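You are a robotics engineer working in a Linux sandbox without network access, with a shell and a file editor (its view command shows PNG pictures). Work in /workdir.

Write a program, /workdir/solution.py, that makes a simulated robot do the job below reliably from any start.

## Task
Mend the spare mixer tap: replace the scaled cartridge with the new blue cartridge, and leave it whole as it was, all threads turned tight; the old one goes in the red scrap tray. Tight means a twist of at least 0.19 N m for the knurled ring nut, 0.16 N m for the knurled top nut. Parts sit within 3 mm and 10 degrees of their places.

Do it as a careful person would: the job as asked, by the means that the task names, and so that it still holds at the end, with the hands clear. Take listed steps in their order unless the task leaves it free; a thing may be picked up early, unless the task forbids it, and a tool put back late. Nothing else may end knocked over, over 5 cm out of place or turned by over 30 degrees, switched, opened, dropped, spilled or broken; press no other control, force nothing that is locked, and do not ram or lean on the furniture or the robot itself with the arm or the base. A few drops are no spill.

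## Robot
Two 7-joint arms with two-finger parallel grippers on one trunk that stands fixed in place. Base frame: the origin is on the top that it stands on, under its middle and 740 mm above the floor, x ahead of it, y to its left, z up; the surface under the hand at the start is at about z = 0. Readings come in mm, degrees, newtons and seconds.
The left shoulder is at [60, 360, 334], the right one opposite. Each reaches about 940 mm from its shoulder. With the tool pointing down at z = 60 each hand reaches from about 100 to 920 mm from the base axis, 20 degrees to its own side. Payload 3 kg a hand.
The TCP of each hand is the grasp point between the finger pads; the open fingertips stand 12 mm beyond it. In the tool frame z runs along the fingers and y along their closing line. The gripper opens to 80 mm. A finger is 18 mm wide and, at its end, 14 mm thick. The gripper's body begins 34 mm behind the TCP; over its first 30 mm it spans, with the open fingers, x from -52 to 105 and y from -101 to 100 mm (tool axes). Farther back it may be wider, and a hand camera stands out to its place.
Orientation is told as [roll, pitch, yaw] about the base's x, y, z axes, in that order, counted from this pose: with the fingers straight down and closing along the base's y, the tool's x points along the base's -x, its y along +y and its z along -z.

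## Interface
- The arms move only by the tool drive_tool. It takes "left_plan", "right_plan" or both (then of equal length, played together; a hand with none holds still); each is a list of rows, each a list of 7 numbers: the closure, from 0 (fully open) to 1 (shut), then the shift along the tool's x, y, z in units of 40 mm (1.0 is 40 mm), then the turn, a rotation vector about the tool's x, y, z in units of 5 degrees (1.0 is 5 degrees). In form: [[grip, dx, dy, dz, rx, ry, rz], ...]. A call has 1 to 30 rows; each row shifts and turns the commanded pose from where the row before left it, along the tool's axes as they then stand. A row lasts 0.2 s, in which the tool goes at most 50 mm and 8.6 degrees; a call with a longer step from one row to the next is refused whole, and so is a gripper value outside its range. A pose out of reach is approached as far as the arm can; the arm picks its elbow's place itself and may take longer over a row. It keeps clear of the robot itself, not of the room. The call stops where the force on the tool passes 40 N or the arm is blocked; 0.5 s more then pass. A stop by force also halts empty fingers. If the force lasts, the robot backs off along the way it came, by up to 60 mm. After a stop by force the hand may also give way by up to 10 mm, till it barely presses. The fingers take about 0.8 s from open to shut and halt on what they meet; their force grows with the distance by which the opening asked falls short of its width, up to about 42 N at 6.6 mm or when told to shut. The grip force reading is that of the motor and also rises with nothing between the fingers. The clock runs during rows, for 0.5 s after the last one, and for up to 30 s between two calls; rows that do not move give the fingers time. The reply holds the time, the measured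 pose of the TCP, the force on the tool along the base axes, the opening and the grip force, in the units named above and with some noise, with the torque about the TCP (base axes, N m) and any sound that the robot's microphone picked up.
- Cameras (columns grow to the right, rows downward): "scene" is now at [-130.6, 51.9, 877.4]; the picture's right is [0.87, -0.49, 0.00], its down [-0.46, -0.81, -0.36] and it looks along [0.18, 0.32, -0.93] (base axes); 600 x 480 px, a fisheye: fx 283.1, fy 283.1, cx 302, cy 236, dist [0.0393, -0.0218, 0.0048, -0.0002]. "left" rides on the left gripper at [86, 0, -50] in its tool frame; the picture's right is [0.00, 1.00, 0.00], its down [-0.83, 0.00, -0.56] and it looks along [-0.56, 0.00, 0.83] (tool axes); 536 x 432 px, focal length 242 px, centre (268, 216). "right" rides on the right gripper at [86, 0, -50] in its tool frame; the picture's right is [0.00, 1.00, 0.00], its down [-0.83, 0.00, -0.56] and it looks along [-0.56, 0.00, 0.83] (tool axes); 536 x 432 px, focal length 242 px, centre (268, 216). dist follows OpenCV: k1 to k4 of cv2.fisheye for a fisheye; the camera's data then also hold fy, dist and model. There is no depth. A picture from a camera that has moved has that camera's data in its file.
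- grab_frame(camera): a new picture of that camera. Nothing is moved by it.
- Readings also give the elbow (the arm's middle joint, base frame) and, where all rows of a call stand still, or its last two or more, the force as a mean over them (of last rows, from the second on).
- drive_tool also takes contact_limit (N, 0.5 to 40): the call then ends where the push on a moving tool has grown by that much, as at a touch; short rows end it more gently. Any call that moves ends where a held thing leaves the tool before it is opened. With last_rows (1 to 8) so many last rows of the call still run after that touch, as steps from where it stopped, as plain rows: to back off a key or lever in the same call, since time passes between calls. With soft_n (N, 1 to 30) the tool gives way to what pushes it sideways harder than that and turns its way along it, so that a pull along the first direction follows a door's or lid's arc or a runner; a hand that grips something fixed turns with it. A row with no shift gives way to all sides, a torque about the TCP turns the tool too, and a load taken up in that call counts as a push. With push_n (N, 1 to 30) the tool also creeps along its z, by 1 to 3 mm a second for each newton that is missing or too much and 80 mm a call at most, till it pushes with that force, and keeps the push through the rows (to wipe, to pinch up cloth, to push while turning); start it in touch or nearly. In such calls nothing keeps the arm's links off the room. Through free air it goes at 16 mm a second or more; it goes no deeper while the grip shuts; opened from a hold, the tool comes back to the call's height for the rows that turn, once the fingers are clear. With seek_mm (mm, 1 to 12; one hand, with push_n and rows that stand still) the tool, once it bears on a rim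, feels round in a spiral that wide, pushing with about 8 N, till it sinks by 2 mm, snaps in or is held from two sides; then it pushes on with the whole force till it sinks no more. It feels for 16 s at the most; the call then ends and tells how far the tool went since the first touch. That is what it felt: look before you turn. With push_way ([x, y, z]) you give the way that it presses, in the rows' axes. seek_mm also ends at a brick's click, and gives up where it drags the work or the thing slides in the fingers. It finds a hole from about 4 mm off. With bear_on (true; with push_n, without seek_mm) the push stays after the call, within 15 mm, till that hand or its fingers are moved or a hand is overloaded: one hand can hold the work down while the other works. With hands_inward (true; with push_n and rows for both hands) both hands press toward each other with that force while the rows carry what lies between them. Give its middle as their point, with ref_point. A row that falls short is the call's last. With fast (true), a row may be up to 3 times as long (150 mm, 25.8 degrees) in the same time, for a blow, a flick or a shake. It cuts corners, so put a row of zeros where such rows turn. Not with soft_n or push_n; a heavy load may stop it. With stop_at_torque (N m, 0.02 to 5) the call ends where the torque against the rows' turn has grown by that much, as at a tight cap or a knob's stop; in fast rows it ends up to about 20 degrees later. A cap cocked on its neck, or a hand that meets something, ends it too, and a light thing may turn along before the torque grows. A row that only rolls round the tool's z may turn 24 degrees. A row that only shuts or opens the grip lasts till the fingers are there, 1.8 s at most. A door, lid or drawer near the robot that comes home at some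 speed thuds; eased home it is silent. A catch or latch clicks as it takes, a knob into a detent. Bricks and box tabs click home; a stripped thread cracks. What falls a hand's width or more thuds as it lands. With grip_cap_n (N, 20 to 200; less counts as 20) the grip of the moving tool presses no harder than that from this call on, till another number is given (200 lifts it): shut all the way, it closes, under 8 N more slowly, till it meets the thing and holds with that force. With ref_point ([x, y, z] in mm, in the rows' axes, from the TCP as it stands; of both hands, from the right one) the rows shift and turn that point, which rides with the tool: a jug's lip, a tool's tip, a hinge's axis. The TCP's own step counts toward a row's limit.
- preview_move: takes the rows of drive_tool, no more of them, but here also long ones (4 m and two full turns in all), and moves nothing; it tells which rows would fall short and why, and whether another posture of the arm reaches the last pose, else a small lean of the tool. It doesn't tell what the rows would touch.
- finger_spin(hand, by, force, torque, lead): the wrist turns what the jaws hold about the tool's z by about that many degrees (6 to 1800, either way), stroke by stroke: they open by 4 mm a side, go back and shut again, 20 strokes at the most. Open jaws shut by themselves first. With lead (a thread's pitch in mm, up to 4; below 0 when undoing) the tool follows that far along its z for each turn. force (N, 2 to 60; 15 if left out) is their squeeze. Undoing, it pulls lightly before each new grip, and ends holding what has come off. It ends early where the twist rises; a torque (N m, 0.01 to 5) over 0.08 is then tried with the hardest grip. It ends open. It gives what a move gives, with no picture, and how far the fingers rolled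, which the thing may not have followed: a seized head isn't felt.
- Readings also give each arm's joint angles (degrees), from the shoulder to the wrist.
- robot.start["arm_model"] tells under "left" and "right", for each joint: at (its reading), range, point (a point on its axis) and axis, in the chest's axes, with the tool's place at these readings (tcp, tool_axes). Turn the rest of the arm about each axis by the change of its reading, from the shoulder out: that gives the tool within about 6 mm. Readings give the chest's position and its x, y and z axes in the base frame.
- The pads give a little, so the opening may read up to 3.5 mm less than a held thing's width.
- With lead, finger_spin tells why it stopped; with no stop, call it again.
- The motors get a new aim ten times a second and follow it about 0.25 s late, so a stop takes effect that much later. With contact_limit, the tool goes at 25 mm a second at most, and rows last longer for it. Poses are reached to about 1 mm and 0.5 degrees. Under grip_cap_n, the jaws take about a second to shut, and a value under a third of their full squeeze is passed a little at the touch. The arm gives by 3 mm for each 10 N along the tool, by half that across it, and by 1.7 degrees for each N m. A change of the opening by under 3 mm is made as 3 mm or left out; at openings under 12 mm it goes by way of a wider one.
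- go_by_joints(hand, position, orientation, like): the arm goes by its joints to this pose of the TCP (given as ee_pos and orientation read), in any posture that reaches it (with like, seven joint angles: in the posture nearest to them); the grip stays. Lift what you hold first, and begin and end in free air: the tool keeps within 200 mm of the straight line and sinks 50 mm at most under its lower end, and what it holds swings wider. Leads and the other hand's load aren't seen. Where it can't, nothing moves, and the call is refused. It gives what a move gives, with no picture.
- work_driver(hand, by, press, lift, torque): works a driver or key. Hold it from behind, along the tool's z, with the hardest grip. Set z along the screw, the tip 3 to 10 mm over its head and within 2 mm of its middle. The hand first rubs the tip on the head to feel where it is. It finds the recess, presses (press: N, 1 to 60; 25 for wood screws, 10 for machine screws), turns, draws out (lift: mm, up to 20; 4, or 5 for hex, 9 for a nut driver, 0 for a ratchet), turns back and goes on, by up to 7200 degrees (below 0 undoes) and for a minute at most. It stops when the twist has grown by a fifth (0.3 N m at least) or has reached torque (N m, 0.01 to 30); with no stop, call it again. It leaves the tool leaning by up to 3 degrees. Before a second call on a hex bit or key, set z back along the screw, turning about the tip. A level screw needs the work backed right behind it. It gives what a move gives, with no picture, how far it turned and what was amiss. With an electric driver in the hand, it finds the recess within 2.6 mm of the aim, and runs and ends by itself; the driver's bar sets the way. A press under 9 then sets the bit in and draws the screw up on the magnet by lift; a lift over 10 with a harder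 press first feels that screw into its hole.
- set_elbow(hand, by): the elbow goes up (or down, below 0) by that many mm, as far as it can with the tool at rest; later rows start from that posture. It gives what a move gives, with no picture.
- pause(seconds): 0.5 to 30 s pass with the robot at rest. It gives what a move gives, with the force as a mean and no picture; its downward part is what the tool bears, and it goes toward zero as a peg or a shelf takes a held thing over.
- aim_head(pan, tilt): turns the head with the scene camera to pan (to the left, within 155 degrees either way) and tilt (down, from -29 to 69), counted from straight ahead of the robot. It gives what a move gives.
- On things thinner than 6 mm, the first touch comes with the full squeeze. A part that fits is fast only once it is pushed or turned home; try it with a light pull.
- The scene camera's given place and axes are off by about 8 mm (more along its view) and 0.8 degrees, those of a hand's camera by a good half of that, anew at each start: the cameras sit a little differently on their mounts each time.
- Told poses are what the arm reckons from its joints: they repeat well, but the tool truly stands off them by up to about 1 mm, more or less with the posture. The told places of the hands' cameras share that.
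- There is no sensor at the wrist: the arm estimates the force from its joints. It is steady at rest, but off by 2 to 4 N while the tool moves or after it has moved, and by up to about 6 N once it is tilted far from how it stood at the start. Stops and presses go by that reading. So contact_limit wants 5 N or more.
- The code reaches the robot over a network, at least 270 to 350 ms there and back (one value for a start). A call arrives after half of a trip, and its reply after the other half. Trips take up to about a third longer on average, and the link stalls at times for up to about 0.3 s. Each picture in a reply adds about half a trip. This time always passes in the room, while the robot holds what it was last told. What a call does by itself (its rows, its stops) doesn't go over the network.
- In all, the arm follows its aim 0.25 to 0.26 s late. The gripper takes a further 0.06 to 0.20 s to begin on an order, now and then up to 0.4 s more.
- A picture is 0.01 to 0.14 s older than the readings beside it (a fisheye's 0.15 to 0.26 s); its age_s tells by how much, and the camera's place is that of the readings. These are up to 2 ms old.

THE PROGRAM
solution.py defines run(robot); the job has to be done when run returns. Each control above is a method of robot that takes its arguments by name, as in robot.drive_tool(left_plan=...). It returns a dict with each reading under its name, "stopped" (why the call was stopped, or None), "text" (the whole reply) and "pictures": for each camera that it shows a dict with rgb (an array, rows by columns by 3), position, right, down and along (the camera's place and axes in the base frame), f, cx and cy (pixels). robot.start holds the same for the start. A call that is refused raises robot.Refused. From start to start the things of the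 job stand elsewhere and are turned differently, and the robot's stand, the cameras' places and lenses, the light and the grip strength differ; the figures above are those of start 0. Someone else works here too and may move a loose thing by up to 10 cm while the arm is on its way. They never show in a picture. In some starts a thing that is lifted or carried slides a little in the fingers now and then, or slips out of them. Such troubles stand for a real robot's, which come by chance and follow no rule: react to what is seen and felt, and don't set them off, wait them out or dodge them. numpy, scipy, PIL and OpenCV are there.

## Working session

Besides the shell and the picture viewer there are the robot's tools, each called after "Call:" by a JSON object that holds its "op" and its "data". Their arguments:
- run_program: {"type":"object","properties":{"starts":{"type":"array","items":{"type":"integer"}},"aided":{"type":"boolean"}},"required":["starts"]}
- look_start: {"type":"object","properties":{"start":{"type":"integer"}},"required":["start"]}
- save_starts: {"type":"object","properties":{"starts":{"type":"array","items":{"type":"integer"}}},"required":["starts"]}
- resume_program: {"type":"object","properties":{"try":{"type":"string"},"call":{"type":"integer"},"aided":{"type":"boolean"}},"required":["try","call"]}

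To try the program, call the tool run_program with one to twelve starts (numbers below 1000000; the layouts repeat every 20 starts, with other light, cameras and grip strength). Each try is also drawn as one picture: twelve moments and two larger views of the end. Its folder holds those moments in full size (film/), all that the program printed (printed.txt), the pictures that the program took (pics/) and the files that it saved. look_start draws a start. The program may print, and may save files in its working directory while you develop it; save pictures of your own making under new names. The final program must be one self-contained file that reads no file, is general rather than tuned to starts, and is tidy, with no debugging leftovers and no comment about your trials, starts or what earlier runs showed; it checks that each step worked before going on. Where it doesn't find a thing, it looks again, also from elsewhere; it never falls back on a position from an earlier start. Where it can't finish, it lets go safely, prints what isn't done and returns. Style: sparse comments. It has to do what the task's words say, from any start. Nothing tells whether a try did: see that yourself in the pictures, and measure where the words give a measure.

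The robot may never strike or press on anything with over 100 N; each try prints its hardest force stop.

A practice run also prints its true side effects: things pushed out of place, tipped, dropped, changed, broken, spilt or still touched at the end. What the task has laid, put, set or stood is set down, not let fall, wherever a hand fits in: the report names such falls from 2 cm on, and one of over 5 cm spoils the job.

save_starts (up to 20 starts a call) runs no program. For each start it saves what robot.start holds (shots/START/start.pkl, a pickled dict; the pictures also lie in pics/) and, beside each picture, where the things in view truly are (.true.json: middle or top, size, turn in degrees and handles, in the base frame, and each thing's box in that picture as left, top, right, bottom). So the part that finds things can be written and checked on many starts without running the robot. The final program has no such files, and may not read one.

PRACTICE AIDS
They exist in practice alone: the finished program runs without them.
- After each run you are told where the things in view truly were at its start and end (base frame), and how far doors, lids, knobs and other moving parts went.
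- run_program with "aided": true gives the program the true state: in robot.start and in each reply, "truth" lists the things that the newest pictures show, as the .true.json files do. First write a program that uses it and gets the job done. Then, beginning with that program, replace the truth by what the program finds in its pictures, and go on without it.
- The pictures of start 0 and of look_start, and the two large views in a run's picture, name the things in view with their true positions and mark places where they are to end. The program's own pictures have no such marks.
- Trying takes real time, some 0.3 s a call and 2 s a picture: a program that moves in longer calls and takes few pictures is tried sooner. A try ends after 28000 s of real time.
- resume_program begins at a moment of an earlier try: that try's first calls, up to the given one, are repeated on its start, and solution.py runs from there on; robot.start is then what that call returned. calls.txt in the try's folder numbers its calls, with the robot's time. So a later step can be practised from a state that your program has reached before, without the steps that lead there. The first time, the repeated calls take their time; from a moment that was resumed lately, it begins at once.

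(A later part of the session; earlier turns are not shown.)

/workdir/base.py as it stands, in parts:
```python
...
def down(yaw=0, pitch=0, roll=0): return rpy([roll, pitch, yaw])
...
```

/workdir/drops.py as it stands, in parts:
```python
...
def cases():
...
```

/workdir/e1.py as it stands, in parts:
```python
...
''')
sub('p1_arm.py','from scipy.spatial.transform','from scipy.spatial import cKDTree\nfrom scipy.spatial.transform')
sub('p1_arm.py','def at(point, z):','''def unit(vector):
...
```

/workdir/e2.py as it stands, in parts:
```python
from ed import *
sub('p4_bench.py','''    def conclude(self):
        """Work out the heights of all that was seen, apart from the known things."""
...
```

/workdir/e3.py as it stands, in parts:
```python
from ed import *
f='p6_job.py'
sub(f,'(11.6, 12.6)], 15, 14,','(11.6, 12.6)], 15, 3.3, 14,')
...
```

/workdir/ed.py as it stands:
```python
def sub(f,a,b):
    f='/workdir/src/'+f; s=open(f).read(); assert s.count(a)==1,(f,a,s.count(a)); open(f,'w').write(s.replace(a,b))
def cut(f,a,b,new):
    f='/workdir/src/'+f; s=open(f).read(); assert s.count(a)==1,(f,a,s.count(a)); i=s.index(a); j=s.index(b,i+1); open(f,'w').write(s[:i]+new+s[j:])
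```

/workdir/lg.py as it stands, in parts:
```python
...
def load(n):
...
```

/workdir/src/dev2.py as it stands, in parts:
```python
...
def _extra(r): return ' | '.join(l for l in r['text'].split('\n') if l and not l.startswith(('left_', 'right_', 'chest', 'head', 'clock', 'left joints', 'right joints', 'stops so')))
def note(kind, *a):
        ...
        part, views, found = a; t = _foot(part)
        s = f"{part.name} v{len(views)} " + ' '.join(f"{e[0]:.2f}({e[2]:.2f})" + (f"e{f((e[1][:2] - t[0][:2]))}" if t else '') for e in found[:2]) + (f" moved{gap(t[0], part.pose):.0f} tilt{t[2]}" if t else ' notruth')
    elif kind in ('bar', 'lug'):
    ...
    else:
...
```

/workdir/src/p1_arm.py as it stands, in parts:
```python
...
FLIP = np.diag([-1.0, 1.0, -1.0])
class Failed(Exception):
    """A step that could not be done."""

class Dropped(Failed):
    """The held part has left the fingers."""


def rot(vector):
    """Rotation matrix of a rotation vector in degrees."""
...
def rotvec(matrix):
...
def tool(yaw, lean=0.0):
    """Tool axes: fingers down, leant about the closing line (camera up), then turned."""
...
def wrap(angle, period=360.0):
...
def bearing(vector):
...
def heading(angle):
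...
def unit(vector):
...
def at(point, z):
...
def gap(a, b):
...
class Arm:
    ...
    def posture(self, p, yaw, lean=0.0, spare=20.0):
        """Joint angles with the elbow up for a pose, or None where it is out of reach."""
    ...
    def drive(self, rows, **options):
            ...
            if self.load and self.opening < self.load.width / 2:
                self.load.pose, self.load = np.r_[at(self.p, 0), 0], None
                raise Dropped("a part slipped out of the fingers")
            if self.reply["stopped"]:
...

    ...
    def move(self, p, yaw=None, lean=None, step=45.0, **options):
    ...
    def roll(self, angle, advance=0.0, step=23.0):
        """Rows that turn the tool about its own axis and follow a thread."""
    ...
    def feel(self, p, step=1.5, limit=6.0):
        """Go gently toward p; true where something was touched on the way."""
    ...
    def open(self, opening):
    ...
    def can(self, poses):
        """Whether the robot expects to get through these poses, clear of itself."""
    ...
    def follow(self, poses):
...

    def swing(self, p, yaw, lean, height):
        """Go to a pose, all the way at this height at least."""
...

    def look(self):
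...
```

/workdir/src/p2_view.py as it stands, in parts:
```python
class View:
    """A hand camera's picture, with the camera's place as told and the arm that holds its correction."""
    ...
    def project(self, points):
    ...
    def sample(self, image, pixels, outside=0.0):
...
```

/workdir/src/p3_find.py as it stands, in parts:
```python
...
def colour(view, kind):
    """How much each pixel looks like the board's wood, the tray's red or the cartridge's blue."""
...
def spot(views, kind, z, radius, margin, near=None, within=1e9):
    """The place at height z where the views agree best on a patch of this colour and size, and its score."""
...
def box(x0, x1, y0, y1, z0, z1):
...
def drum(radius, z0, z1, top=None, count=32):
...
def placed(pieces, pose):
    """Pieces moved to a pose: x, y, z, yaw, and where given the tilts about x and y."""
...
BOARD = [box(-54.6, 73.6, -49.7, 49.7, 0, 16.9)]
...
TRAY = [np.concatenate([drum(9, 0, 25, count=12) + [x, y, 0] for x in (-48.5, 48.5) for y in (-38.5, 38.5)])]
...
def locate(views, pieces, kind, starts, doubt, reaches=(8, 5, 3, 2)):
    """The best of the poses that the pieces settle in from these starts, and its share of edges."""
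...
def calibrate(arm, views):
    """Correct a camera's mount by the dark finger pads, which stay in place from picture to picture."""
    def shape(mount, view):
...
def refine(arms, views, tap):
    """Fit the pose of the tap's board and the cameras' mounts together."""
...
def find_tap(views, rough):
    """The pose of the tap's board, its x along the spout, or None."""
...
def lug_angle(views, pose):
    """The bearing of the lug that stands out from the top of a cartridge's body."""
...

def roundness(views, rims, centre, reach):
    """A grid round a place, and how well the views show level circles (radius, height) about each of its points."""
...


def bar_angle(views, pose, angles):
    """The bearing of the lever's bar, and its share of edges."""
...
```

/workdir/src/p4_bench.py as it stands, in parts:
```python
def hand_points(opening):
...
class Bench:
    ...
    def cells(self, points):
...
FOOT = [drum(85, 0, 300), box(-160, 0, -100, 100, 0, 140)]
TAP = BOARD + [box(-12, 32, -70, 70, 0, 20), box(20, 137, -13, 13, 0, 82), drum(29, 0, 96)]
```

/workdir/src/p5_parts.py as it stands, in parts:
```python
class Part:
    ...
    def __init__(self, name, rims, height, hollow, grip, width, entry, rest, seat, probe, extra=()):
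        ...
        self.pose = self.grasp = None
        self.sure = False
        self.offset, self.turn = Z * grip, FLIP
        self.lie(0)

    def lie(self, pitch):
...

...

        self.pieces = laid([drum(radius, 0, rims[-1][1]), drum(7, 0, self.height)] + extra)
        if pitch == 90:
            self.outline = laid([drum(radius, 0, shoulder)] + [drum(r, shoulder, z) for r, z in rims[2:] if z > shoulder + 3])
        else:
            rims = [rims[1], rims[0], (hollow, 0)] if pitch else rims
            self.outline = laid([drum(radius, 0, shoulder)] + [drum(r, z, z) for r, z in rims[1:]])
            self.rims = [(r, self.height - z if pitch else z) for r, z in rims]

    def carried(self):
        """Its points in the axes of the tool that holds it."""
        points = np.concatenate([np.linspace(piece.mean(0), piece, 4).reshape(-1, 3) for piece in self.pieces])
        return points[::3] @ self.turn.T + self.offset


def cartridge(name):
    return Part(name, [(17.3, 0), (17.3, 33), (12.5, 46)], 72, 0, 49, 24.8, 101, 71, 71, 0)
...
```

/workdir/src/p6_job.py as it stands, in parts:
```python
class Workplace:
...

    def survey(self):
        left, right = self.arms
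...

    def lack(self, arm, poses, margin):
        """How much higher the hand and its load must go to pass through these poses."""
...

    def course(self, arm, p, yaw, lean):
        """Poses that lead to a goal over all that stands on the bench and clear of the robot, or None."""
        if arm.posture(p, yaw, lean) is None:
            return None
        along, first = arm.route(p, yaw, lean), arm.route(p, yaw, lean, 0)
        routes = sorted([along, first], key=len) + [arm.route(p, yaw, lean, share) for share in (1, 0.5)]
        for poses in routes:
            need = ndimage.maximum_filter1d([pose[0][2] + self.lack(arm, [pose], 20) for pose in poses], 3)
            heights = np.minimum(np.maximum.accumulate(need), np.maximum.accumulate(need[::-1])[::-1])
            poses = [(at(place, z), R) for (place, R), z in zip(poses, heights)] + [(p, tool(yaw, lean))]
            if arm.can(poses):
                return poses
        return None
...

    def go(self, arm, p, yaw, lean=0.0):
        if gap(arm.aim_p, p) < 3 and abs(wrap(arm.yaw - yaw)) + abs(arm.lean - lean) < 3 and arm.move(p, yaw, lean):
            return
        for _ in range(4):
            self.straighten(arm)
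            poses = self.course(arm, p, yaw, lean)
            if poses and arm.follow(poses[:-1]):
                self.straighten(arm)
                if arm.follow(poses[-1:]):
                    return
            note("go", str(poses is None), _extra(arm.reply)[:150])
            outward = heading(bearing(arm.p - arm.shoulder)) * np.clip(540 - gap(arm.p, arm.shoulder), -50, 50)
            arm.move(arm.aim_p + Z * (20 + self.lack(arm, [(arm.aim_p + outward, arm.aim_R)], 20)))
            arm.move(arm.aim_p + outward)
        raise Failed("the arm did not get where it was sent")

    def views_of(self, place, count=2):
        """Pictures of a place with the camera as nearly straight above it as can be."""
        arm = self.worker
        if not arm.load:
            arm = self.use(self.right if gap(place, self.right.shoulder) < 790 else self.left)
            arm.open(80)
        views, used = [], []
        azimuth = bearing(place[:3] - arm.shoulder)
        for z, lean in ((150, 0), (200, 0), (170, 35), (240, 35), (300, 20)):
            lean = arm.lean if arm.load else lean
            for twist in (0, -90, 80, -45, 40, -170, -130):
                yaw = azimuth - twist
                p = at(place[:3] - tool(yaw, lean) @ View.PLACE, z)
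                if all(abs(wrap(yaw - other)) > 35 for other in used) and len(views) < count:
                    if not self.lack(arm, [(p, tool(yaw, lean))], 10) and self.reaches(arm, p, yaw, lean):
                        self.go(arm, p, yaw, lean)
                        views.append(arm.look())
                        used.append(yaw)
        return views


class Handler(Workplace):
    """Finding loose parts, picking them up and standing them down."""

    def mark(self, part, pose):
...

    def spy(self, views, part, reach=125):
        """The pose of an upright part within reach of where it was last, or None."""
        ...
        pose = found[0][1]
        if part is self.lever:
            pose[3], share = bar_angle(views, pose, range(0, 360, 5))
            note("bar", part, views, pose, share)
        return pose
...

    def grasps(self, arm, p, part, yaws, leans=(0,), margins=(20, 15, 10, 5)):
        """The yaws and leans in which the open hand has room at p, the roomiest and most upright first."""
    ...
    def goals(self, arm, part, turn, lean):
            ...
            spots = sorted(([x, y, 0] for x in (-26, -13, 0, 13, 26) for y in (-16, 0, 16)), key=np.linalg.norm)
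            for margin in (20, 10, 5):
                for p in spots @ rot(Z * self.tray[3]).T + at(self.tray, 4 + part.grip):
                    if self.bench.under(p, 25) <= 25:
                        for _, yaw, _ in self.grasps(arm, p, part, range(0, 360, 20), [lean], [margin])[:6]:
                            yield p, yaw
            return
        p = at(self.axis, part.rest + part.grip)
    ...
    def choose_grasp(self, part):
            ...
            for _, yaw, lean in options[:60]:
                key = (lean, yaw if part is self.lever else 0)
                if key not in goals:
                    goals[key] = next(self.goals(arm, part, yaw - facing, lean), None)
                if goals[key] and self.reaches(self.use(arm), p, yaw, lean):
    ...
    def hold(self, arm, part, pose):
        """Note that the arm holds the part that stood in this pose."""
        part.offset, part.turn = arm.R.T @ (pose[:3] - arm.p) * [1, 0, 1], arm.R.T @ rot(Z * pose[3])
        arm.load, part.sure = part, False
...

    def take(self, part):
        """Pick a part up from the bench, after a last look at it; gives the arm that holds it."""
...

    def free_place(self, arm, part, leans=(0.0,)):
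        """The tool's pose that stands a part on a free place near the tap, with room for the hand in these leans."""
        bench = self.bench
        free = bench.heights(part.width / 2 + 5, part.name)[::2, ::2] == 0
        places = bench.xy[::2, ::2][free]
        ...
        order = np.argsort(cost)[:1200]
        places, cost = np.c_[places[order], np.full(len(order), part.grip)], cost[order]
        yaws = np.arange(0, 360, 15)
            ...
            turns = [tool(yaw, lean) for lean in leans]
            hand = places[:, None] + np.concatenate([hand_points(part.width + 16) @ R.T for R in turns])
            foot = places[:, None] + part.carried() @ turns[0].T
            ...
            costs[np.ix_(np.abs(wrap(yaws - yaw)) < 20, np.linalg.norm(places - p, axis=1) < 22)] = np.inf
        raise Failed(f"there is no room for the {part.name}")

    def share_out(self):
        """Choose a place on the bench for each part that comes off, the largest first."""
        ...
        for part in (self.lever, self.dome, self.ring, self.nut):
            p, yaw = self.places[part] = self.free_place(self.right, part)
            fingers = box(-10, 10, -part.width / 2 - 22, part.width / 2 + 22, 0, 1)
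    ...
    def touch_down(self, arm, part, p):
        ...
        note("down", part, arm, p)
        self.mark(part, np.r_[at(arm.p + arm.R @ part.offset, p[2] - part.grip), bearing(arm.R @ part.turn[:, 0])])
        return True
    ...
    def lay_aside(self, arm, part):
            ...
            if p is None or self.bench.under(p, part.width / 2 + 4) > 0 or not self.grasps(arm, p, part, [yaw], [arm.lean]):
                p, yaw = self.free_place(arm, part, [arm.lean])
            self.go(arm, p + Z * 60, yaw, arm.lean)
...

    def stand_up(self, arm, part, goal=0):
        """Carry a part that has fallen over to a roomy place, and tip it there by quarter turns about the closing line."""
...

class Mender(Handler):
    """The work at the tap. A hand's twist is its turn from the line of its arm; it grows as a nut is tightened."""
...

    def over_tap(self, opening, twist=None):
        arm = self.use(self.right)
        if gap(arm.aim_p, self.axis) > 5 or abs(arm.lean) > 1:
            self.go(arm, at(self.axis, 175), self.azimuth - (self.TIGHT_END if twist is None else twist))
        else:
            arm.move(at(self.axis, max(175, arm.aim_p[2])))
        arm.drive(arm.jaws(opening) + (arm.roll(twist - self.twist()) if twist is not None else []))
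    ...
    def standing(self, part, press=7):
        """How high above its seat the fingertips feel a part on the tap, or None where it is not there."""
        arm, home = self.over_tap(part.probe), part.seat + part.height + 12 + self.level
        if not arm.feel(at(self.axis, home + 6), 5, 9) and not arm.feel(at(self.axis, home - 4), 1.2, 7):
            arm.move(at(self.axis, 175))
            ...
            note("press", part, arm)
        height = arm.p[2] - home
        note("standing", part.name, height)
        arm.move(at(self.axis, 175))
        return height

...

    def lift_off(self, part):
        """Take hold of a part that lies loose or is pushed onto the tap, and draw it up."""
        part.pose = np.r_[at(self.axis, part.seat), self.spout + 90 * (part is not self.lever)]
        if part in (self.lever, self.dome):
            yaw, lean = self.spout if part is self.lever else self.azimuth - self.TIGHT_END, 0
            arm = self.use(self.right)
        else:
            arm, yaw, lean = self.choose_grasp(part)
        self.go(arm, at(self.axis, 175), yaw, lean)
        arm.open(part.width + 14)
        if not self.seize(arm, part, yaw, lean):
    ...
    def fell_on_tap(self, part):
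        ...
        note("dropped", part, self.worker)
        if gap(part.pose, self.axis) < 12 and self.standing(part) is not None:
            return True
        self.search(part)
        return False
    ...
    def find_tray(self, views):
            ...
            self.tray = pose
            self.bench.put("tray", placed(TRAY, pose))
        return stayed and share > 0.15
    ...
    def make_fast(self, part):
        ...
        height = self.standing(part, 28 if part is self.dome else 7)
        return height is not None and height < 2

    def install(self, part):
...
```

View /workdir/v/a.png

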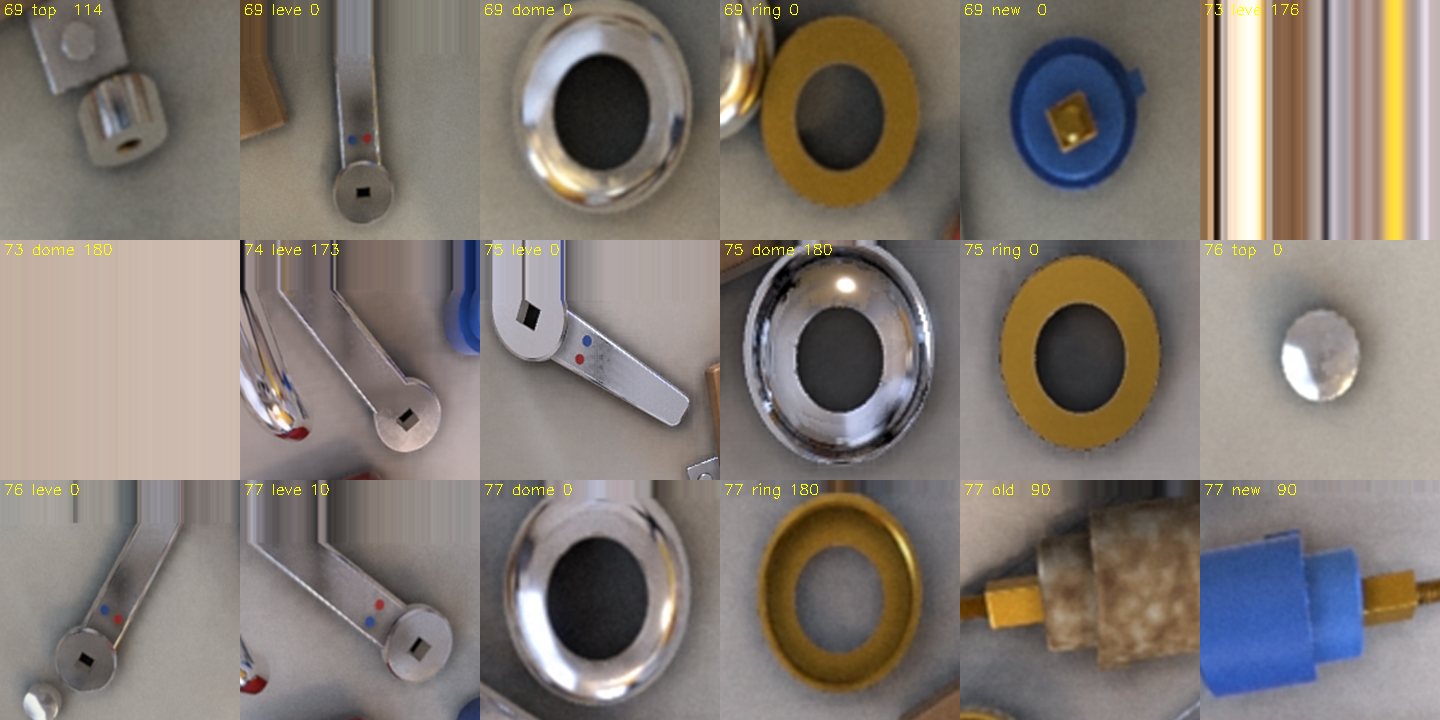

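```bash
cd /workdir && mkdir -p old && cp -r src old/src_c4 && cat > e4.py <<'E'
from ed import *
cut('p3_find.py','def roundness(','def bar_angle(','''def likeness(views, flats, centre, reach, yaws=(0,)):
    """A grid round a place, and for each yaw how well the views show these level outlines about each of its points."""
    span = int(np.abs(np.concatenate(flats)[:, :2]).max()) + 10
    grid = np.moveaxis(np.mgrid[-reach - span:reach + span + 1, -reach - span:reach + span + 1], 0, -1) + centre[:2]
    spokes = np.add.outer(np.arange(span, -span - 1, -1), 1j * np.arange(span, -span - 1, -1))
    total, seen = np.zeros((2, len(yaws), 2 * reach + 1, 2 * reach + 1))
    for flat in flats:
        z, slants, clears = flat[:, 2].mean(), 0.0, 0.0
        for view in views:
            pixels = view.project(np.dstack([grid, np.full(grid.shape[:2], z + centre[2])]))
            clear = cv2.erode(view.sample(view.clear, pixels), np.ones((5, 5))) > 0.99
            dx, dy = np.gradient(cv2.GaussianBlur(view.sample(view.log, pixels), (0, 0), 0.7), axis=(0, 1))
            slant = ((dx + 1j * dy) ** 2).mean(2)
            slants, clears = slants + clear * slant / (np.abs(slant) + 0.001), clears + clear
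        hull = cv2.convexHull(flat[:, :2].round(1).astype(np.float32))[:, 0] @ [1, 1j]
        for k, yaw in enumerate(yaws):
            corners = hull * np.exp(1j * np.radians(yaw))
            normals = np.exp(-1j * np.angle(-1j * (np.roll(corners, -1) - corners)))
            beyond = ((spokes[..., None] - corners) * normals).real
            line = np.exp(-beyond.max(2) ** 2)
            line *= (1 if z > 1 else 0.5) / line.sum()
            total[k] += fftconvolve(slants, line * normals[beyond.argmax(2)] ** 2, "valid").real
            seen[k] += fftconvolve(clears, line, "valid")
    return grid[span:-span, span:-span], total / (seen + 0.5)


''')
sub('p4_bench.py','TAP = BOARD +','''TRAY_SHELL = [box(-57.5, 57.5, -47.5, 47.5, 0, 4)] + [box(x, x, -47.5, 47.5, 0, 25) for x in (-55, 55)] + [
    box(-57.5, 57.5, y, y, 0, 25) for y in (-45, 45)]
TAP = BOARD +''')
cut('p5_parts.py','        self.pieces = laid(','    def carried','''        self.pieces = laid([drum(radius, 0, rims[-1][1]), drum(7, 0, self.height)] + extra)
        self.outline = laid([drum(radius, 0, shoulder)])
        if pitch == 90:
            self.flats = self.outline = self.outline + laid([] if hollow else [drum(rims[2][0], shoulder, rims[2][1])])
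        else:
            rims = [rims[1], rims[0], (hollow, 0)] + rims[2:] if pitch else rims
            self.flats = laid([drum(r, z, z) for r, z in rims])
            self.outline += self.flats[1:][::-1 if pitch else 1] if not pitch else self.flats[:0:-1]

    def held(self, turn, lean):
        """Take it as held by a hand that is turned and leant so against it."""
        self.turn = tool(turn, lean).T
        self.offset = self.turn @ -Z * self.grip

''')
sub('p5_parts.py','''            self.outline += self.flats[1:][::-1 if pitch else 1] if not pitch else self.flats[:0:-1]''','''            self.outline += self.flats[1:]''')
sub('p5_parts.py','''        self.sure = False
        self.offset, self.turn = Z * grip, FLIP
        self.lie(0)''','''        self.sure = self.fallen = False
        self.raised = 0.0
        self.lie(0)
        self.held(0, 0)''')
sub('p1_arm.py','''                self.load.pose, self.load = np.r_[at(self.p, 0), 0], None
''','''                self.load.pose, self.load.fallen, self.load = np.r_[at(self.p, 0), 0], True, None
''')
f='p6_job.py'
cut(f,'    def survey(','    def lack(','''    def seek(self, views, find, name):
        """What find makes of the views; till it finds its thing, more are taken from elsewhere."""
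        left, right = self.arms
        for arm, azimuth, radius in ((right, 52, 540), (right, 25, 540), (left, 20, 380), (left, -25, 380), (left, 55, 380)):
            found = find()
            if found is not None:
                return found
            pair = self.station(self.use(arm), azimuth, radius, 380)
            views.append(pair[0])
        raise Failed(f"the {name} was not found")

    def survey(self):
        """Find the tap, the tray and the new cartridge, and map all else that stands on the bench."""
        left, right = self.arms
        pairs = [self.station(right, 10)] + [self.station(left, azimuth) for azimuth in (-40, 0, 35, 70)]
        self.park_left()
        pairs += [self.station(right, azimuth) for azimuth in (38, 66)]
        views = [first for first, _ in pairs]
        for arm in self.arms:
            calibrate(arm, views)

        def tap():
            rough, score = spot(views, "wood", 15, 58, 35, at([330, 100], 0), 300)
            note("wood", score)
            if score < 0.1:
                return None
            azimuth = bearing(rough - self.use(right).shoulder)
            right.swing(at(right.shoulder + heading(55) * 500, 300), azimuth - 85, 0, 300)
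            for twist in (-175, -90, 0, 88):
                right.swing(at(rough, 230), azimuth - twist, 0, 230)
                views.append(right.look())
            pose = find_tap(views[-4:], rough)
            return None if pose is None else refine(self.arms, views, pose)

        def tray():
            rough, score = spot(views, "red", 10, 55, 35)
            pose, share = locate(views, TRAY, "red", [np.r_[rough, yaw] for yaw in (0, 45, 90, 135)], [10, 10, 0, 30], (10, 6, 3, 2))
            note("red", score, share)
            return pose if score > 0.25 and share > 0.12 else None

        def new():
            rough, score = spot(views, "blue", 25, 17, 22)
            note("blue", score)
            return locate(views, CARTRIDGE_TOP, "blue", [np.r_[rough, 0]], [8, 8, 0, 0], (6, 4, 2))[0] if score > 0.25 else None

        self.tap = self.seek(views, tap, "tap")
        self.axis, self.spout = at(self.tap, 0), self.tap[3]
        self.azimuth = bearing(self.axis - right.shoulder)
        self.tray, self.new.pose = self.seek(views, tray, "tray"), self.seek(views, new, "new cartridge")
        for view in views:
            self.bench.carve(view)
        for pair in pairs:
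            self.bench.measure(*pair)
        for name, pieces, pose in (("tap", TAP, self.tap), ("tray", TRAY_SHELL, self.tray), (self.new.name, self.new.pieces, self.new.pose)):
            self.bench.put(name, placed(pieces, pose))
        self.bench.conclude([arm.shoulder for arm in self.arms])
        self.bench.put("spindle", placed([drum(26, 0, 148), box(0, 100, -14, 14, 0, 130)], self.tap))

    def floor(self, places):
        """The height of the board or the tray's floor at these places, else that of the bench."""
        board, tray = (self.bench.footprint(*placed(pieces, pose)) for pieces, pose in ((BOARD, self.tap), (TRAY, self.tray)))
        return np.maximum(17.0 * board, 4.0 * tray)[self.bench.cells(places)]

''')
sub(f,'self.bench.put("tray", placed(TRAY, pose))','self.bench.put("tray", placed(TRAY_SHELL, pose))')
cut(f,'    def go(self','class Handler','''    def go(self, arm, p, yaw, lean=0.0):
        if gap(arm.aim_p, p) < 3 and abs(wrap(arm.yaw - yaw)) + abs(arm.lean - lean) < 3 and arm.move(p, yaw, lean):
            return
        for attempt in range(4):
            self.straighten(arm)
            poses = self.course(arm, p, yaw, lean, attempt)
            if poses and arm.follow(poses[:-1]):
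                self.straighten(arm)
                if arm.follow(poses[-1:]):
                    return
            note("go", str(poses is None), _extra(arm.reply)[:150])
            if poses:
                arm.retrace(poses)
            else:
                self.make_room(arm)
        raise Failed("the arm did not get where it was sent")

    def make_room(self, arm):
        """Go up and toward the middle of the arm's reach, as far as the robot's own body allows."""
        middle = arm.shoulder + heading(45 if arm is self.right else 0) * 520
        for rise, way in ((30, 80), (0, 80), (0, 30), (40, 0)):
            p = arm.aim_p + Z * rise + unit(at(middle - arm.p, 0)) * way
            poses = [(at(place, p[2] + self.lack(arm, [(p, arm.aim_R)], 20)), arm.aim_R) for place in (arm.aim_p, p)]
            if arm.can(poses):
                return arm.follow(poses)

    def views_of(self, place, count=2, aside=0.0, levels=((150, 0), (200, 0), (170, 35), (240, 35), (300, 20))):
        """Pictures of a place from straight above it, or so far aside, each with the hand turned another way."""
        arm = self.worker
        if not arm.load:
            arm = self.use(self.right if gap(place, self.right.shoulder) < 790 else self.left)
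            arm.open(80)
        views, used = [], []
        azimuth = bearing(place[:3] - arm.shoulder)
        for z, lean in levels:
            lean = arm.lean if arm.load else lean
            for twist in (0, -90, 80, -45, 40, -170, -130):
                yaw = azimuth - twist
                p = at(place[:3] - tool(yaw, lean) @ (View.PLACE - X * aside), z)
                if all(abs(wrap(yaw - other)) > 35 for other in used) and len(views) < count:
                    if not self.lack(arm, [(p, tool(yaw, lean))], 10) and self.reaches(arm, p, yaw, lean):
                        try:
                            self.go(arm, p, yaw, lean)
                        except Unreached:
                            continue
                        views.append(arm.look())
                        used.append(yaw)
        return views


''')
sub(f,'raise Failed("the arm did not get where it was sent")','raise Unreached("the arm did not get where it was sent")')
sub('p1_arm.py','class Dropped(','''class Unreached(Failed):
    """The arm was stopped on its way."""


class Dropped(''')
sub('p1_arm.py','    def swing(self','''    def retrace(self, poses):
        """Go back along the poses that the arm has just followed part of the way."""
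        off = [np.linalg.norm(p - self.p) + np.linalg.norm(rotvec(self.R.T @ R)) for p, R in poses]
        self.follow(poses[:max(int(np.argmin(off)), 1)][::-1])

    def swing(self''')
sub(f,'''    def course(self, arm, p, yaw, lean):''','''    def course(self, arm, p, yaw, lean, variant=0):''')
sub(f,'''        for poses in routes:
''','''        for poses in routes[variant:] + routes[:variant]:
''')
cut(f,'    def spy(','    def grasps(','''    def sightings(self, views, part, reach):
        """Poses within reach of its last one in which the views may show a part as it lies now, each with its score."""
        near, yaws = part.pose, np.arange(0, 360, 10) if part.pitch == 90 else part.pose[3:]
        grid, scores = likeness(views, part.flats, near, reach, yaws)
        taken = self.bench.under(grid, part.width * 0.3, part.name) > self.floor(grid) + 3
        score, found = scores.max(0) - 0.3 * taken, []
        peaks = np.argwhere(score == ndimage.maximum_filter(score, 15))
        for i, j in sorted(peaks, key=lambda peak: -score[tuple(peak)])[:4]:
            start = np.r_[grid[i, j], self.floor(grid[i, j]), yaws[scores[:, i, j].argmax()]]
            pose, share = locate(views, part.outline, None, [start], [3, 3, 0, 6 * (part.pitch == 90)], (6, 4, 2))
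            top = placed([drum(10, 30, 33) - X * 30 * (part.pitch == 90)], pose)[0]
            blue = max(view.sample(colour(view, "blue"), view.project(top)).mean() for view in views)
            if (blue > 0.3) == (part is self.new):
                found.append((share + score[i, j], pose, part.pitch))
        return found

    def spy(self, views, part, reach=125, any_way=False):
        """The pose of a part within reach of where it was last, or None; with any_way it may have tipped over."""
        was, found = part.pitch, []
        for pitch in part.pitches if any_way else [was]:
            part.lie(pitch)
            found += [(score + 0.15 * (gap(pose, part.pose) < 6) * (not any_way), pose, pitch)
                      for score, pose, pitch in self.sightings(views, part, reach)]
        found.sort(key=lambda entry: -entry[0])
        note("spy", part, views, found)
        if not found or found[0][0] < 0.65:
            return part.lie(was)
        _, pose, pitch = found[0]
        part.lie(pitch)
        if part is self.lever:
            pose[3], share = bar_angle(views, pose, range(0, 360, 5))
            note("bar", part, views, pose, share)
        elif pitch == 90 and part.height < 50:
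            pose[3] = part.pose[3] + wrap(pose[3] - part.pose[3], 180)
        return pose

    def search(self, part):
        """Find a part from above: where it was last, and then round about and however it may lie."""
        views, last = [], part.pose
        for shift in [None] * (not part.fallen) + [[0, 0], [0, 130], [0, -130], [120, 0], [-120, 0]]:
            if shift is None:
                close = self.views_of(last)
                pose = self.spy(close, part) if close else None
            else:
                part.fallen, part.pose = True, last
                views += self.views_of(last[:3] + at(shift, 0), 1, 0, ((230, 30), (280, 20), (230, 0)))
                pose = self.spy(views, part, 180 + 60 * any(shift), True) if views else None
            if pose is not None and (part.fallen or gap(pose, last) > 30):
                self.mark(part, pose)
                close = self.views_of(pose, 2, 45 * part.fallen)
                views += close
                pose = self.spy(close or views, part, 25, part.fallen)
                if pose is not None and part.fallen and not part.pitch:
                    part.pose, close = pose, self.views_of(pose) or views
                    pose = self.spy(close, part, 10)
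            if pose is not None:
                if part is self.new and not part.pitch:
                    pose[3] = lug_angle(close or views, pose)
                    note("lug", part, close, pose, 0)
                part.sure, part.fallen, part.grasp = True, False, None
                return self.mark(part, pose)
        raise Failed(f"the {part.name} was not found")

''')
sub('p5_parts.py','''        self.raised = 0.0
''','''        self.raised = 0.0
        self.pitches = (0,) if extra else (0, 90, 180) if hollow else (0, 90)
''')
sub(f,'''            for margin in (20, 10, 5):
                for p in spots @ rot(Z * self.tray[3]).T + at(self.tray, 4 + part.grip):
                    if self.bench.under(p, 25) <= 25:
                        for _, yaw, _ in self.grasps(arm, p, part, range(0, 360, 20), [lean], [margin])[:6]:
                            yield p, yaw
''','''            points = part.carried()
            for margin in (20, 10, 5):
                for p in spots @ rot(Z * self.tray[3]).T + at(self.tray, 4 + part.grip):
                    yaws = [yaw for yaw in self.tray[3] + np.arange(0, 360, 22.5)
                            if self.bench.under(points @ tool(yaw, lean).T + p, 5, part.name).max() <= 4]
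                    for _, yaw, _ in self.grasps(arm, p, part, yaws, [lean], [margin])[:6]:
                        yield p, yaw
''')
sub(f,'''        if part is self.lever:
            turns = turns[np.abs(wrap(turns, 180)) <= 40]
''','''        if part is self.lever or part.pitch:
            turns = turns[np.abs(wrap(turns, 180)) <= 40 * (not part.pitch)]
''')
sub(f,'''                key = (lean, yaw if part is self.lever else 0)
                if key not in goals:
''','''                key = (lean, yaw if part is self.lever or part.pitch else 0)
                if key not in goals:
                    part.held(yaw - facing, lean)
''')
cut(f,'    def take(self','    def free_place(','''    def pick(self, arm, part, yaw, lean):
        """Go over a part, see that it is still there, and take it; false where it is not."""
        self.use(arm).open(part.width + 16)
        self.go(arm, part.pose[:3] + Z * (part.grip + 60), yaw, lean)
        seen = self.spy([arm.look()], part)
        if seen is not None:
            off, turned = gap(seen, part.pose), abs(wrap(seen[3] - part.pose[3]))
            if off > 6 or part is not self.nut and not part.pitch and (off > 2 or turned > 4 or not part.grasp):
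                self.mark(part, seen)
            if off < 6 and turned < 8 and self.seize(arm, part, yaw, lean):
                return True
        part.sure = False
        return False

    def take(self, part):
        """Pick a part up from the bench, upright; gives the arm that holds it."""
        for _ in range(10):
            if not part.sure or part is self.nut:
                self.search(part)
            if part.pitch and part is not self.old:
                self.stand_up(part)
                continue
            arm, yaw, lean = self.choose_grasp(part)
            if self.pick(arm, part, yaw, lean):
                return arm
        raise Failed(f"the {part.name} could not be picked up")

''')
sub(f,'''        """The tool's pose that stands a part on a free place near the tap, with room for the hand in these leans."""
        bench = self.bench
''','''        """The tool's pose that puts a part on a free place near the tap, with room for the hand in these leans, or None."""
        bench, fingers = self.bench, hand_points(part.width + 16)
        touch, low = (-(points @ tool(0, leans[0]).T)[:, 2].min() for points in (part.carried(), fingers))
        if low > touch + 10:
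            return None
''')
sub(f,'np.full(len(order), part.grip)]','np.full(len(order), max(touch, low + 1.5))]')
sub(f,'[hand_points(part.width + 16) @ R.T for R in turns]','[fingers @ R.T for R in turns]')
sub(f,'''        raise Failed(f"there is no room for the {part.name}")

''','''        return None

    def parking(self, arm, part, lean):
        place = self.free_place(arm, part, [lean])
        if place is None:
            raise Failed(f"there is no room for the {part.name}")
        return place

''')
sub(f,'self.places[part] = self.free_place(self.right, part)','self.places[part] = self.parking(self.right, part, 0)')
sub(f,'p, yaw = self.free_place(arm, part, [arm.lean])','p, yaw = self.parking(arm, part, arm.lean)')
sub(f,'''np.r_[at(arm.p + arm.R @ part.offset, p[2] - part.grip),''','''np.r_[at(arm.p + arm.R @ part.offset, self.floor(p)),''')
cut(f,'    def stand_up(','class Mender','''    def tipping_plans(self, part):
        """Ways to tip a part: the arm, its first grasp, where it takes it again leant (or None), and where it sets it down."""
        p, facing = part.pose[:3] + Z * part.grip, part.pose[3]
        least = 50 if part.pitch == 90 and part.height < 50 else 74 if part.width < 30 else 84
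        for arm in (self.right, self.left):
            for angle in [angle for angle in (88, 76, 64, 52) if angle >= least]:
                for first, sense in ((-32, 1), (45, -1), (-20, 1), (30, -1), (0, 1), (15, -1)):
                    turn, last = 180 * (sense > 0), first + sense * angle
                    yaws = [facing + turn] if part.pitch == 90 else range(0, 360, 20)
                    options = self.grasps(arm, p, part, yaws, [first])[:4] + self.grasps(arm, p, part, yaws, (0, 15, -15, 30, -30))[:8]
                    grasp = next((option[1:] for option in options if self.reaches(self.use(arm), p, *option[1:])), None)
                    part.held(turn, first)
                    end = grasp and self.free_place(arm, part, [last, 0])
                    if end:
                        part.held(turn, grasp[1])
                        between = None if grasp[1] == first else self.free_place(arm, part, [grasp[1], first])
                        if between or grasp[1] == first:
                            yield arm, turn, grasp, between and (*between, first), (*end, last)

    def stand_up(self, part):
        """Tip a fallen part a quarter turn toward upright: take it with the hand leant one way, set it down leant the other."""
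        arm, turn, grasp, between, end = next(self.tipping_plans(part), [None] * 5)
        if arm is None:
            raise Failed(f"the {part.name} has fallen over and cannot be stood up")
        note("plan", part.name, part.pitch, arm.side, str((turn, grasp, between, end)))
        if part.pitch == 180:
            part.pose[3] = grasp[0] - turn
        if not self.pick(arm, part, *grasp):
            return
        if between:
            p, yaw, lean = between
            self.go(arm, p + Z * 60, yaw, arm.lean)
            if not self.touch_down(arm, part, p):
                return self.lay_aside(arm, part)
            arm.open(part.width + 8)
            arm.move(p + Z * 4)
            arm.move(p + Z * 4, yaw, lean)
            part.sure = False
            if not self.seize(arm, part, yaw, lean):
                return
        p, yaw, lean = end
        self.go(arm, p + Z * 60, yaw, lean)
        if not arm.feel(p + Z * 8, 5, 9):
            arm.feel(p - Z, 1.2)
        note("tumble", arm.p[2] - p[2], arm.force)
        middle = arm.p + arm.R @ (part.offset + part.turn @ part.middle)
        arm.open(part.width + 14)
        arm.move(p + Z * 80)
        part.lie(part.pitch - 90)
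        part.fallen = True
        self.mark(part, np.r_[at(middle, 0), yaw - turn])


''')
sub(f,'''        part.offset, part.turn = arm.R.T''','''        part.offset, part.turn = arm.R.T''')
sub(f,'''        height = arm.p[2] - home
        note("standing", part.name, height)
        arm.move(at(self.axis, 175))
        return height''','''        part.raised = arm.p[2] - home
        note("standing", part.name, part.raised)
        arm.move(at(self.axis, max(175, arm.p[2] + 15)))
        return part.raised''')
sub(f,'''        part.pose = np.r_[at(self.axis, part.seat), self.spout + 90 * (part is not self.lever)]
        if part in (self.lever, self.dome):
            yaw, lean = self.spout if part is self.lever else self.azimuth - self.TIGHT_END, 0
            arm = self.use(self.right)
        else:
            arm, yaw, lean = self.choose_grasp(part)
        self.go(arm, at(self.axis, 175), yaw, lean)
''','''        facing = self.lever_angle() if part is self.lever else self.spout + 90
        self.mark(part, np.r_[at(self.axis, part.seat + part.raised), facing])
        if part is self.lever:
            arm, lean = self.right, 0
            yaw = next(yaw for yaw in facing + np.array([0, 180]) if arm.posture(at(self.axis, 150), yaw) is not None)
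        elif part is self.dome:
            arm, yaw, lean = self.use(self.right), self.azimuth - self.TIGHT_END, 0
        else:
            arm, yaw, lean = self.choose_grasp(part)
        self.go(arm, at(self.axis, 175 + part.raised), yaw, lean)
''')
sub(f,'''    def lift_off(self''','''    def lever_angle(self):
        """The bearing of the lever on the tap."""
        arm = self.over_tap(80)
        arm.move(at(self.axis, 235))
        angle, share = bar_angle([arm.look()], at(self.axis, self.lever.seat + self.lever.raised), self.spout + np.arange(0, 360, 5))
        note("bar", self.lever, None, np.r_[0, 0, 0, angle], share)
        return angle if share > 0.4 else self.spout

    def lift_off(self''')
sub(f,'''        if gap(part.pose, self.axis) < 12 and self.standing(part) is not None:
            return True
''','''        self.worker.move(at(self.worker.aim_p, max(self.worker.aim_p[2], 120)))
        if not part.pitch and gap(part.pose, self.axis) < 130 and self.standing(part) is not None:
            part.fallen = False
            return True
''')
sub(f,'''        return height is not None and height < 2
''','''        return height is not None and height < 2 and (part is not self.lever or abs(wrap(self.lever_angle() - self.spout)) < 8)
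''')
sub(f,'''        arm, home = self.over_tap(part.probe), part.seat + part.height + 12 + self.level
''','''        arm, home = self.over_tap(part.probe, height=200 if part in (self.old, self.new) else 175), part.seat + part.height + 12 + self.level
''')
sub(f,'''    def over_tap(self, opening, twist=None):''','''    def over_tap(self, opening, twist=None, height=175):''')
sub(f,'''            self.go(arm, at(self.axis, 175), self.azimuth - (self.TIGHT''','''            self.go(arm, at(self.axis, height), self.azimuth - (self.TIGHT''')
sub(f,'''            arm.move(at(self.axis, max(175, arm.aim_p[2])))''','''            arm.move(at(self.axis, max(height, arm.aim_p[2])))''')
sub('dev2.py','''f"{e[0]:.2f}({e[2]:.2f})" + (f"e{f((e[1][:2] - t[0][:2]))}" if t else '') for e in found[:2])''','''f"{e[0]:.2f}p{e[2]}" + (f"e{f((e[1][:2] - t[0][:2]))}" if t else '') for e in found[:3])''')
E
python e4.py && ./b.sh && cat > t15.py <<'E'
from drops import *
import off
LOG=[]
off.note=lambda *a:LOG.append(a)
def mk(n,D,v):
    m=Mender(v.arm.robot); m.tap,m.tray=D['state']['tap'],D['state']['tray']
    H=D['heights'].copy(); m.bench.seen=H; return m
for n,name,p,f,s,t,D in cases():
    m=mk(n,D,f[0]); part=next(x for x in (m.nut,m.lever,m.dome,m.ring,m.old,m.new) if x.name==name)
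    c=np.array(t['centre'][:2]); m.bench.seen[np.linalg.norm(m.bench.xy-c,axis=2)<max(t['size'])/2+8]=0
    for vs,near,reach in ((f+s,p,180),(s,c,50)):
        if not vs: continue
        part.lie(0); part.pose=np.r_[near,0,0]; t0=time.time(); m.spy(vs,part,reach,True); found=next(a for a in LOG[::-1] if a[0]=='spy')[3]
        print(n,name,t['tilt'],reach,' '.join(f"{e[0]:.2f}p{e[2]}d{gap(e[1],c):.0f}" for e in found[:4]),f"{time.time()-t0:.1f}s")
E
python t15.py
```

```text
1649 ../solution.py
69 top nut 114 180 0.88p0d1 0.86p180d1 0.73p90d3 0.59p90d118 1.1s
69 top nut 114 50 0.88p180d1 0.82p0d6 0.76p90d4 0.46p0d24 0.2s
69 lever 0 180 0.96p0d39 0.38p0d5 0.38p0d59 0.37p0d47 0.6s
69 lever 0 50 0.99p0d39 0.39p0d5 0.39p0d55 0.36p0d53 0.2s
69 dome 0 180 1.32p0d2 0.92p180d2 0.71p0d228 0.70p180d222 1.2s
69 dome 0 50 1.25p0d2 0.87p180d3 0.51p90d14 0.48p90d0 0.3s
69 ring nut 0 180 1.55p0d0 0.97p180d0 0.83p0d53 0.60p90d133 1.1s
69 ring nut 0 50 1.56p0d0 0.96p180d0 0.85p0d53 0.62p180d53 0.2s
69 new cartridge 0 180 1.38p0d2 0.68p90d37 0.63p90d37 0.62p90d34 1.6s
69 new cartridge 0 50 1.37p0d2 0.64p90d35 0.60p90d34 0.58p90d35 0.4s
73 lever 176 180 0.78p0d108 0.62p0d145 0.51p0d46 0.44p0d160 0.3s
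73 dome 180 180 1.30p180d1 1.03p0d5 0.86p0d198 0.78p0d10 0.8s
74 lever 173 180 0.77p0d41 0.37p0d60 0.35p0d94 0.6s
74 lever 173 50 0.73p0d41 0.49p0d33 0.47p0d28 0.37p0d19 0.2s
75 lever 0 180 1.06p0d40 0.50p0d185 0.50p0d115 0.40p0d154 0.6s
75 lever 0 50 1.30p0d40 0.45p0d44 0.39p0d31 0.38p0d35 0.2s
75 dome 180 180 1.55p180d0 0.96p0d2 0.57p90d41 0.53p90d51 1.2s
75 dome 180 50 1.49p180d1 1.12p0d2 0.66p90d1 0.64p90d40 0.3s
75 ring nut 0 180 1.69p0d0 0.98p180d0 0.57p90d158 0.56p90d184 1.2s
75 ring nut 0 50 1.67p0d0 0.94p180d0 0.43p90d32 0.38p90d22 0.2s
76 top nut 0 180 1.56p0d1 0.97p180d1 0.67p90d3 0.50p90d193 0.9s
76 top nut 0 50 1.50p0d1 0.99p180d1 0.75p90d3 0.28p90d19 0.2s
76 lever 0 180 0.96p0d38 0.49p0d111 0.31p0d50 0.28p0d123 0.6s
76 lever 0 50 0.92p0d38 0.43p0d4 0.33p0d51 0.31p0d45 0.2s
77 lever 10 180 0.98p0d41 0.58p0d71 0.43p0d109 0.32p0d110 0.6s
77 lever 10 50 1.04p0d41 0.45p0d55 0.40p0d10 0.39p0d6 0.2s
77 dome 0 180 1.38p0d1 1.04p180d1 0.50p90d128 0.49p90d123 1.3s
77 dome 0 50 1.35p0d1 1.00p180d1 0.58p90d49 0.49p90d13 0.3s
77 ring nut 180 180 1.29p0d1 1.22p180d0 0.62p90d33 0.57p90d120 1.6s
77 ring nut 180 50 1.36p0d1 1.23p180d0 0.74p90d32 0.63p90d29 0.3s
77 old cartridge 90 180 0.58p90d88 0.57p90d89 0.55p90d37 0.47p0d20 1.9s
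77 old cartridge 90 50 0.80p90d24 0.70p0d53 0.65p90d29 0.61p90d28 0.5s
77 new cartridge 90 180 0.89p90d14 0.78p90d38 0.63p90d42 0.52p0d21 1.7s
77 new cartridge 90 50 1.06p90d14 0.94p90d38 0.78p90d42 0.53p0d21 0.5s
```

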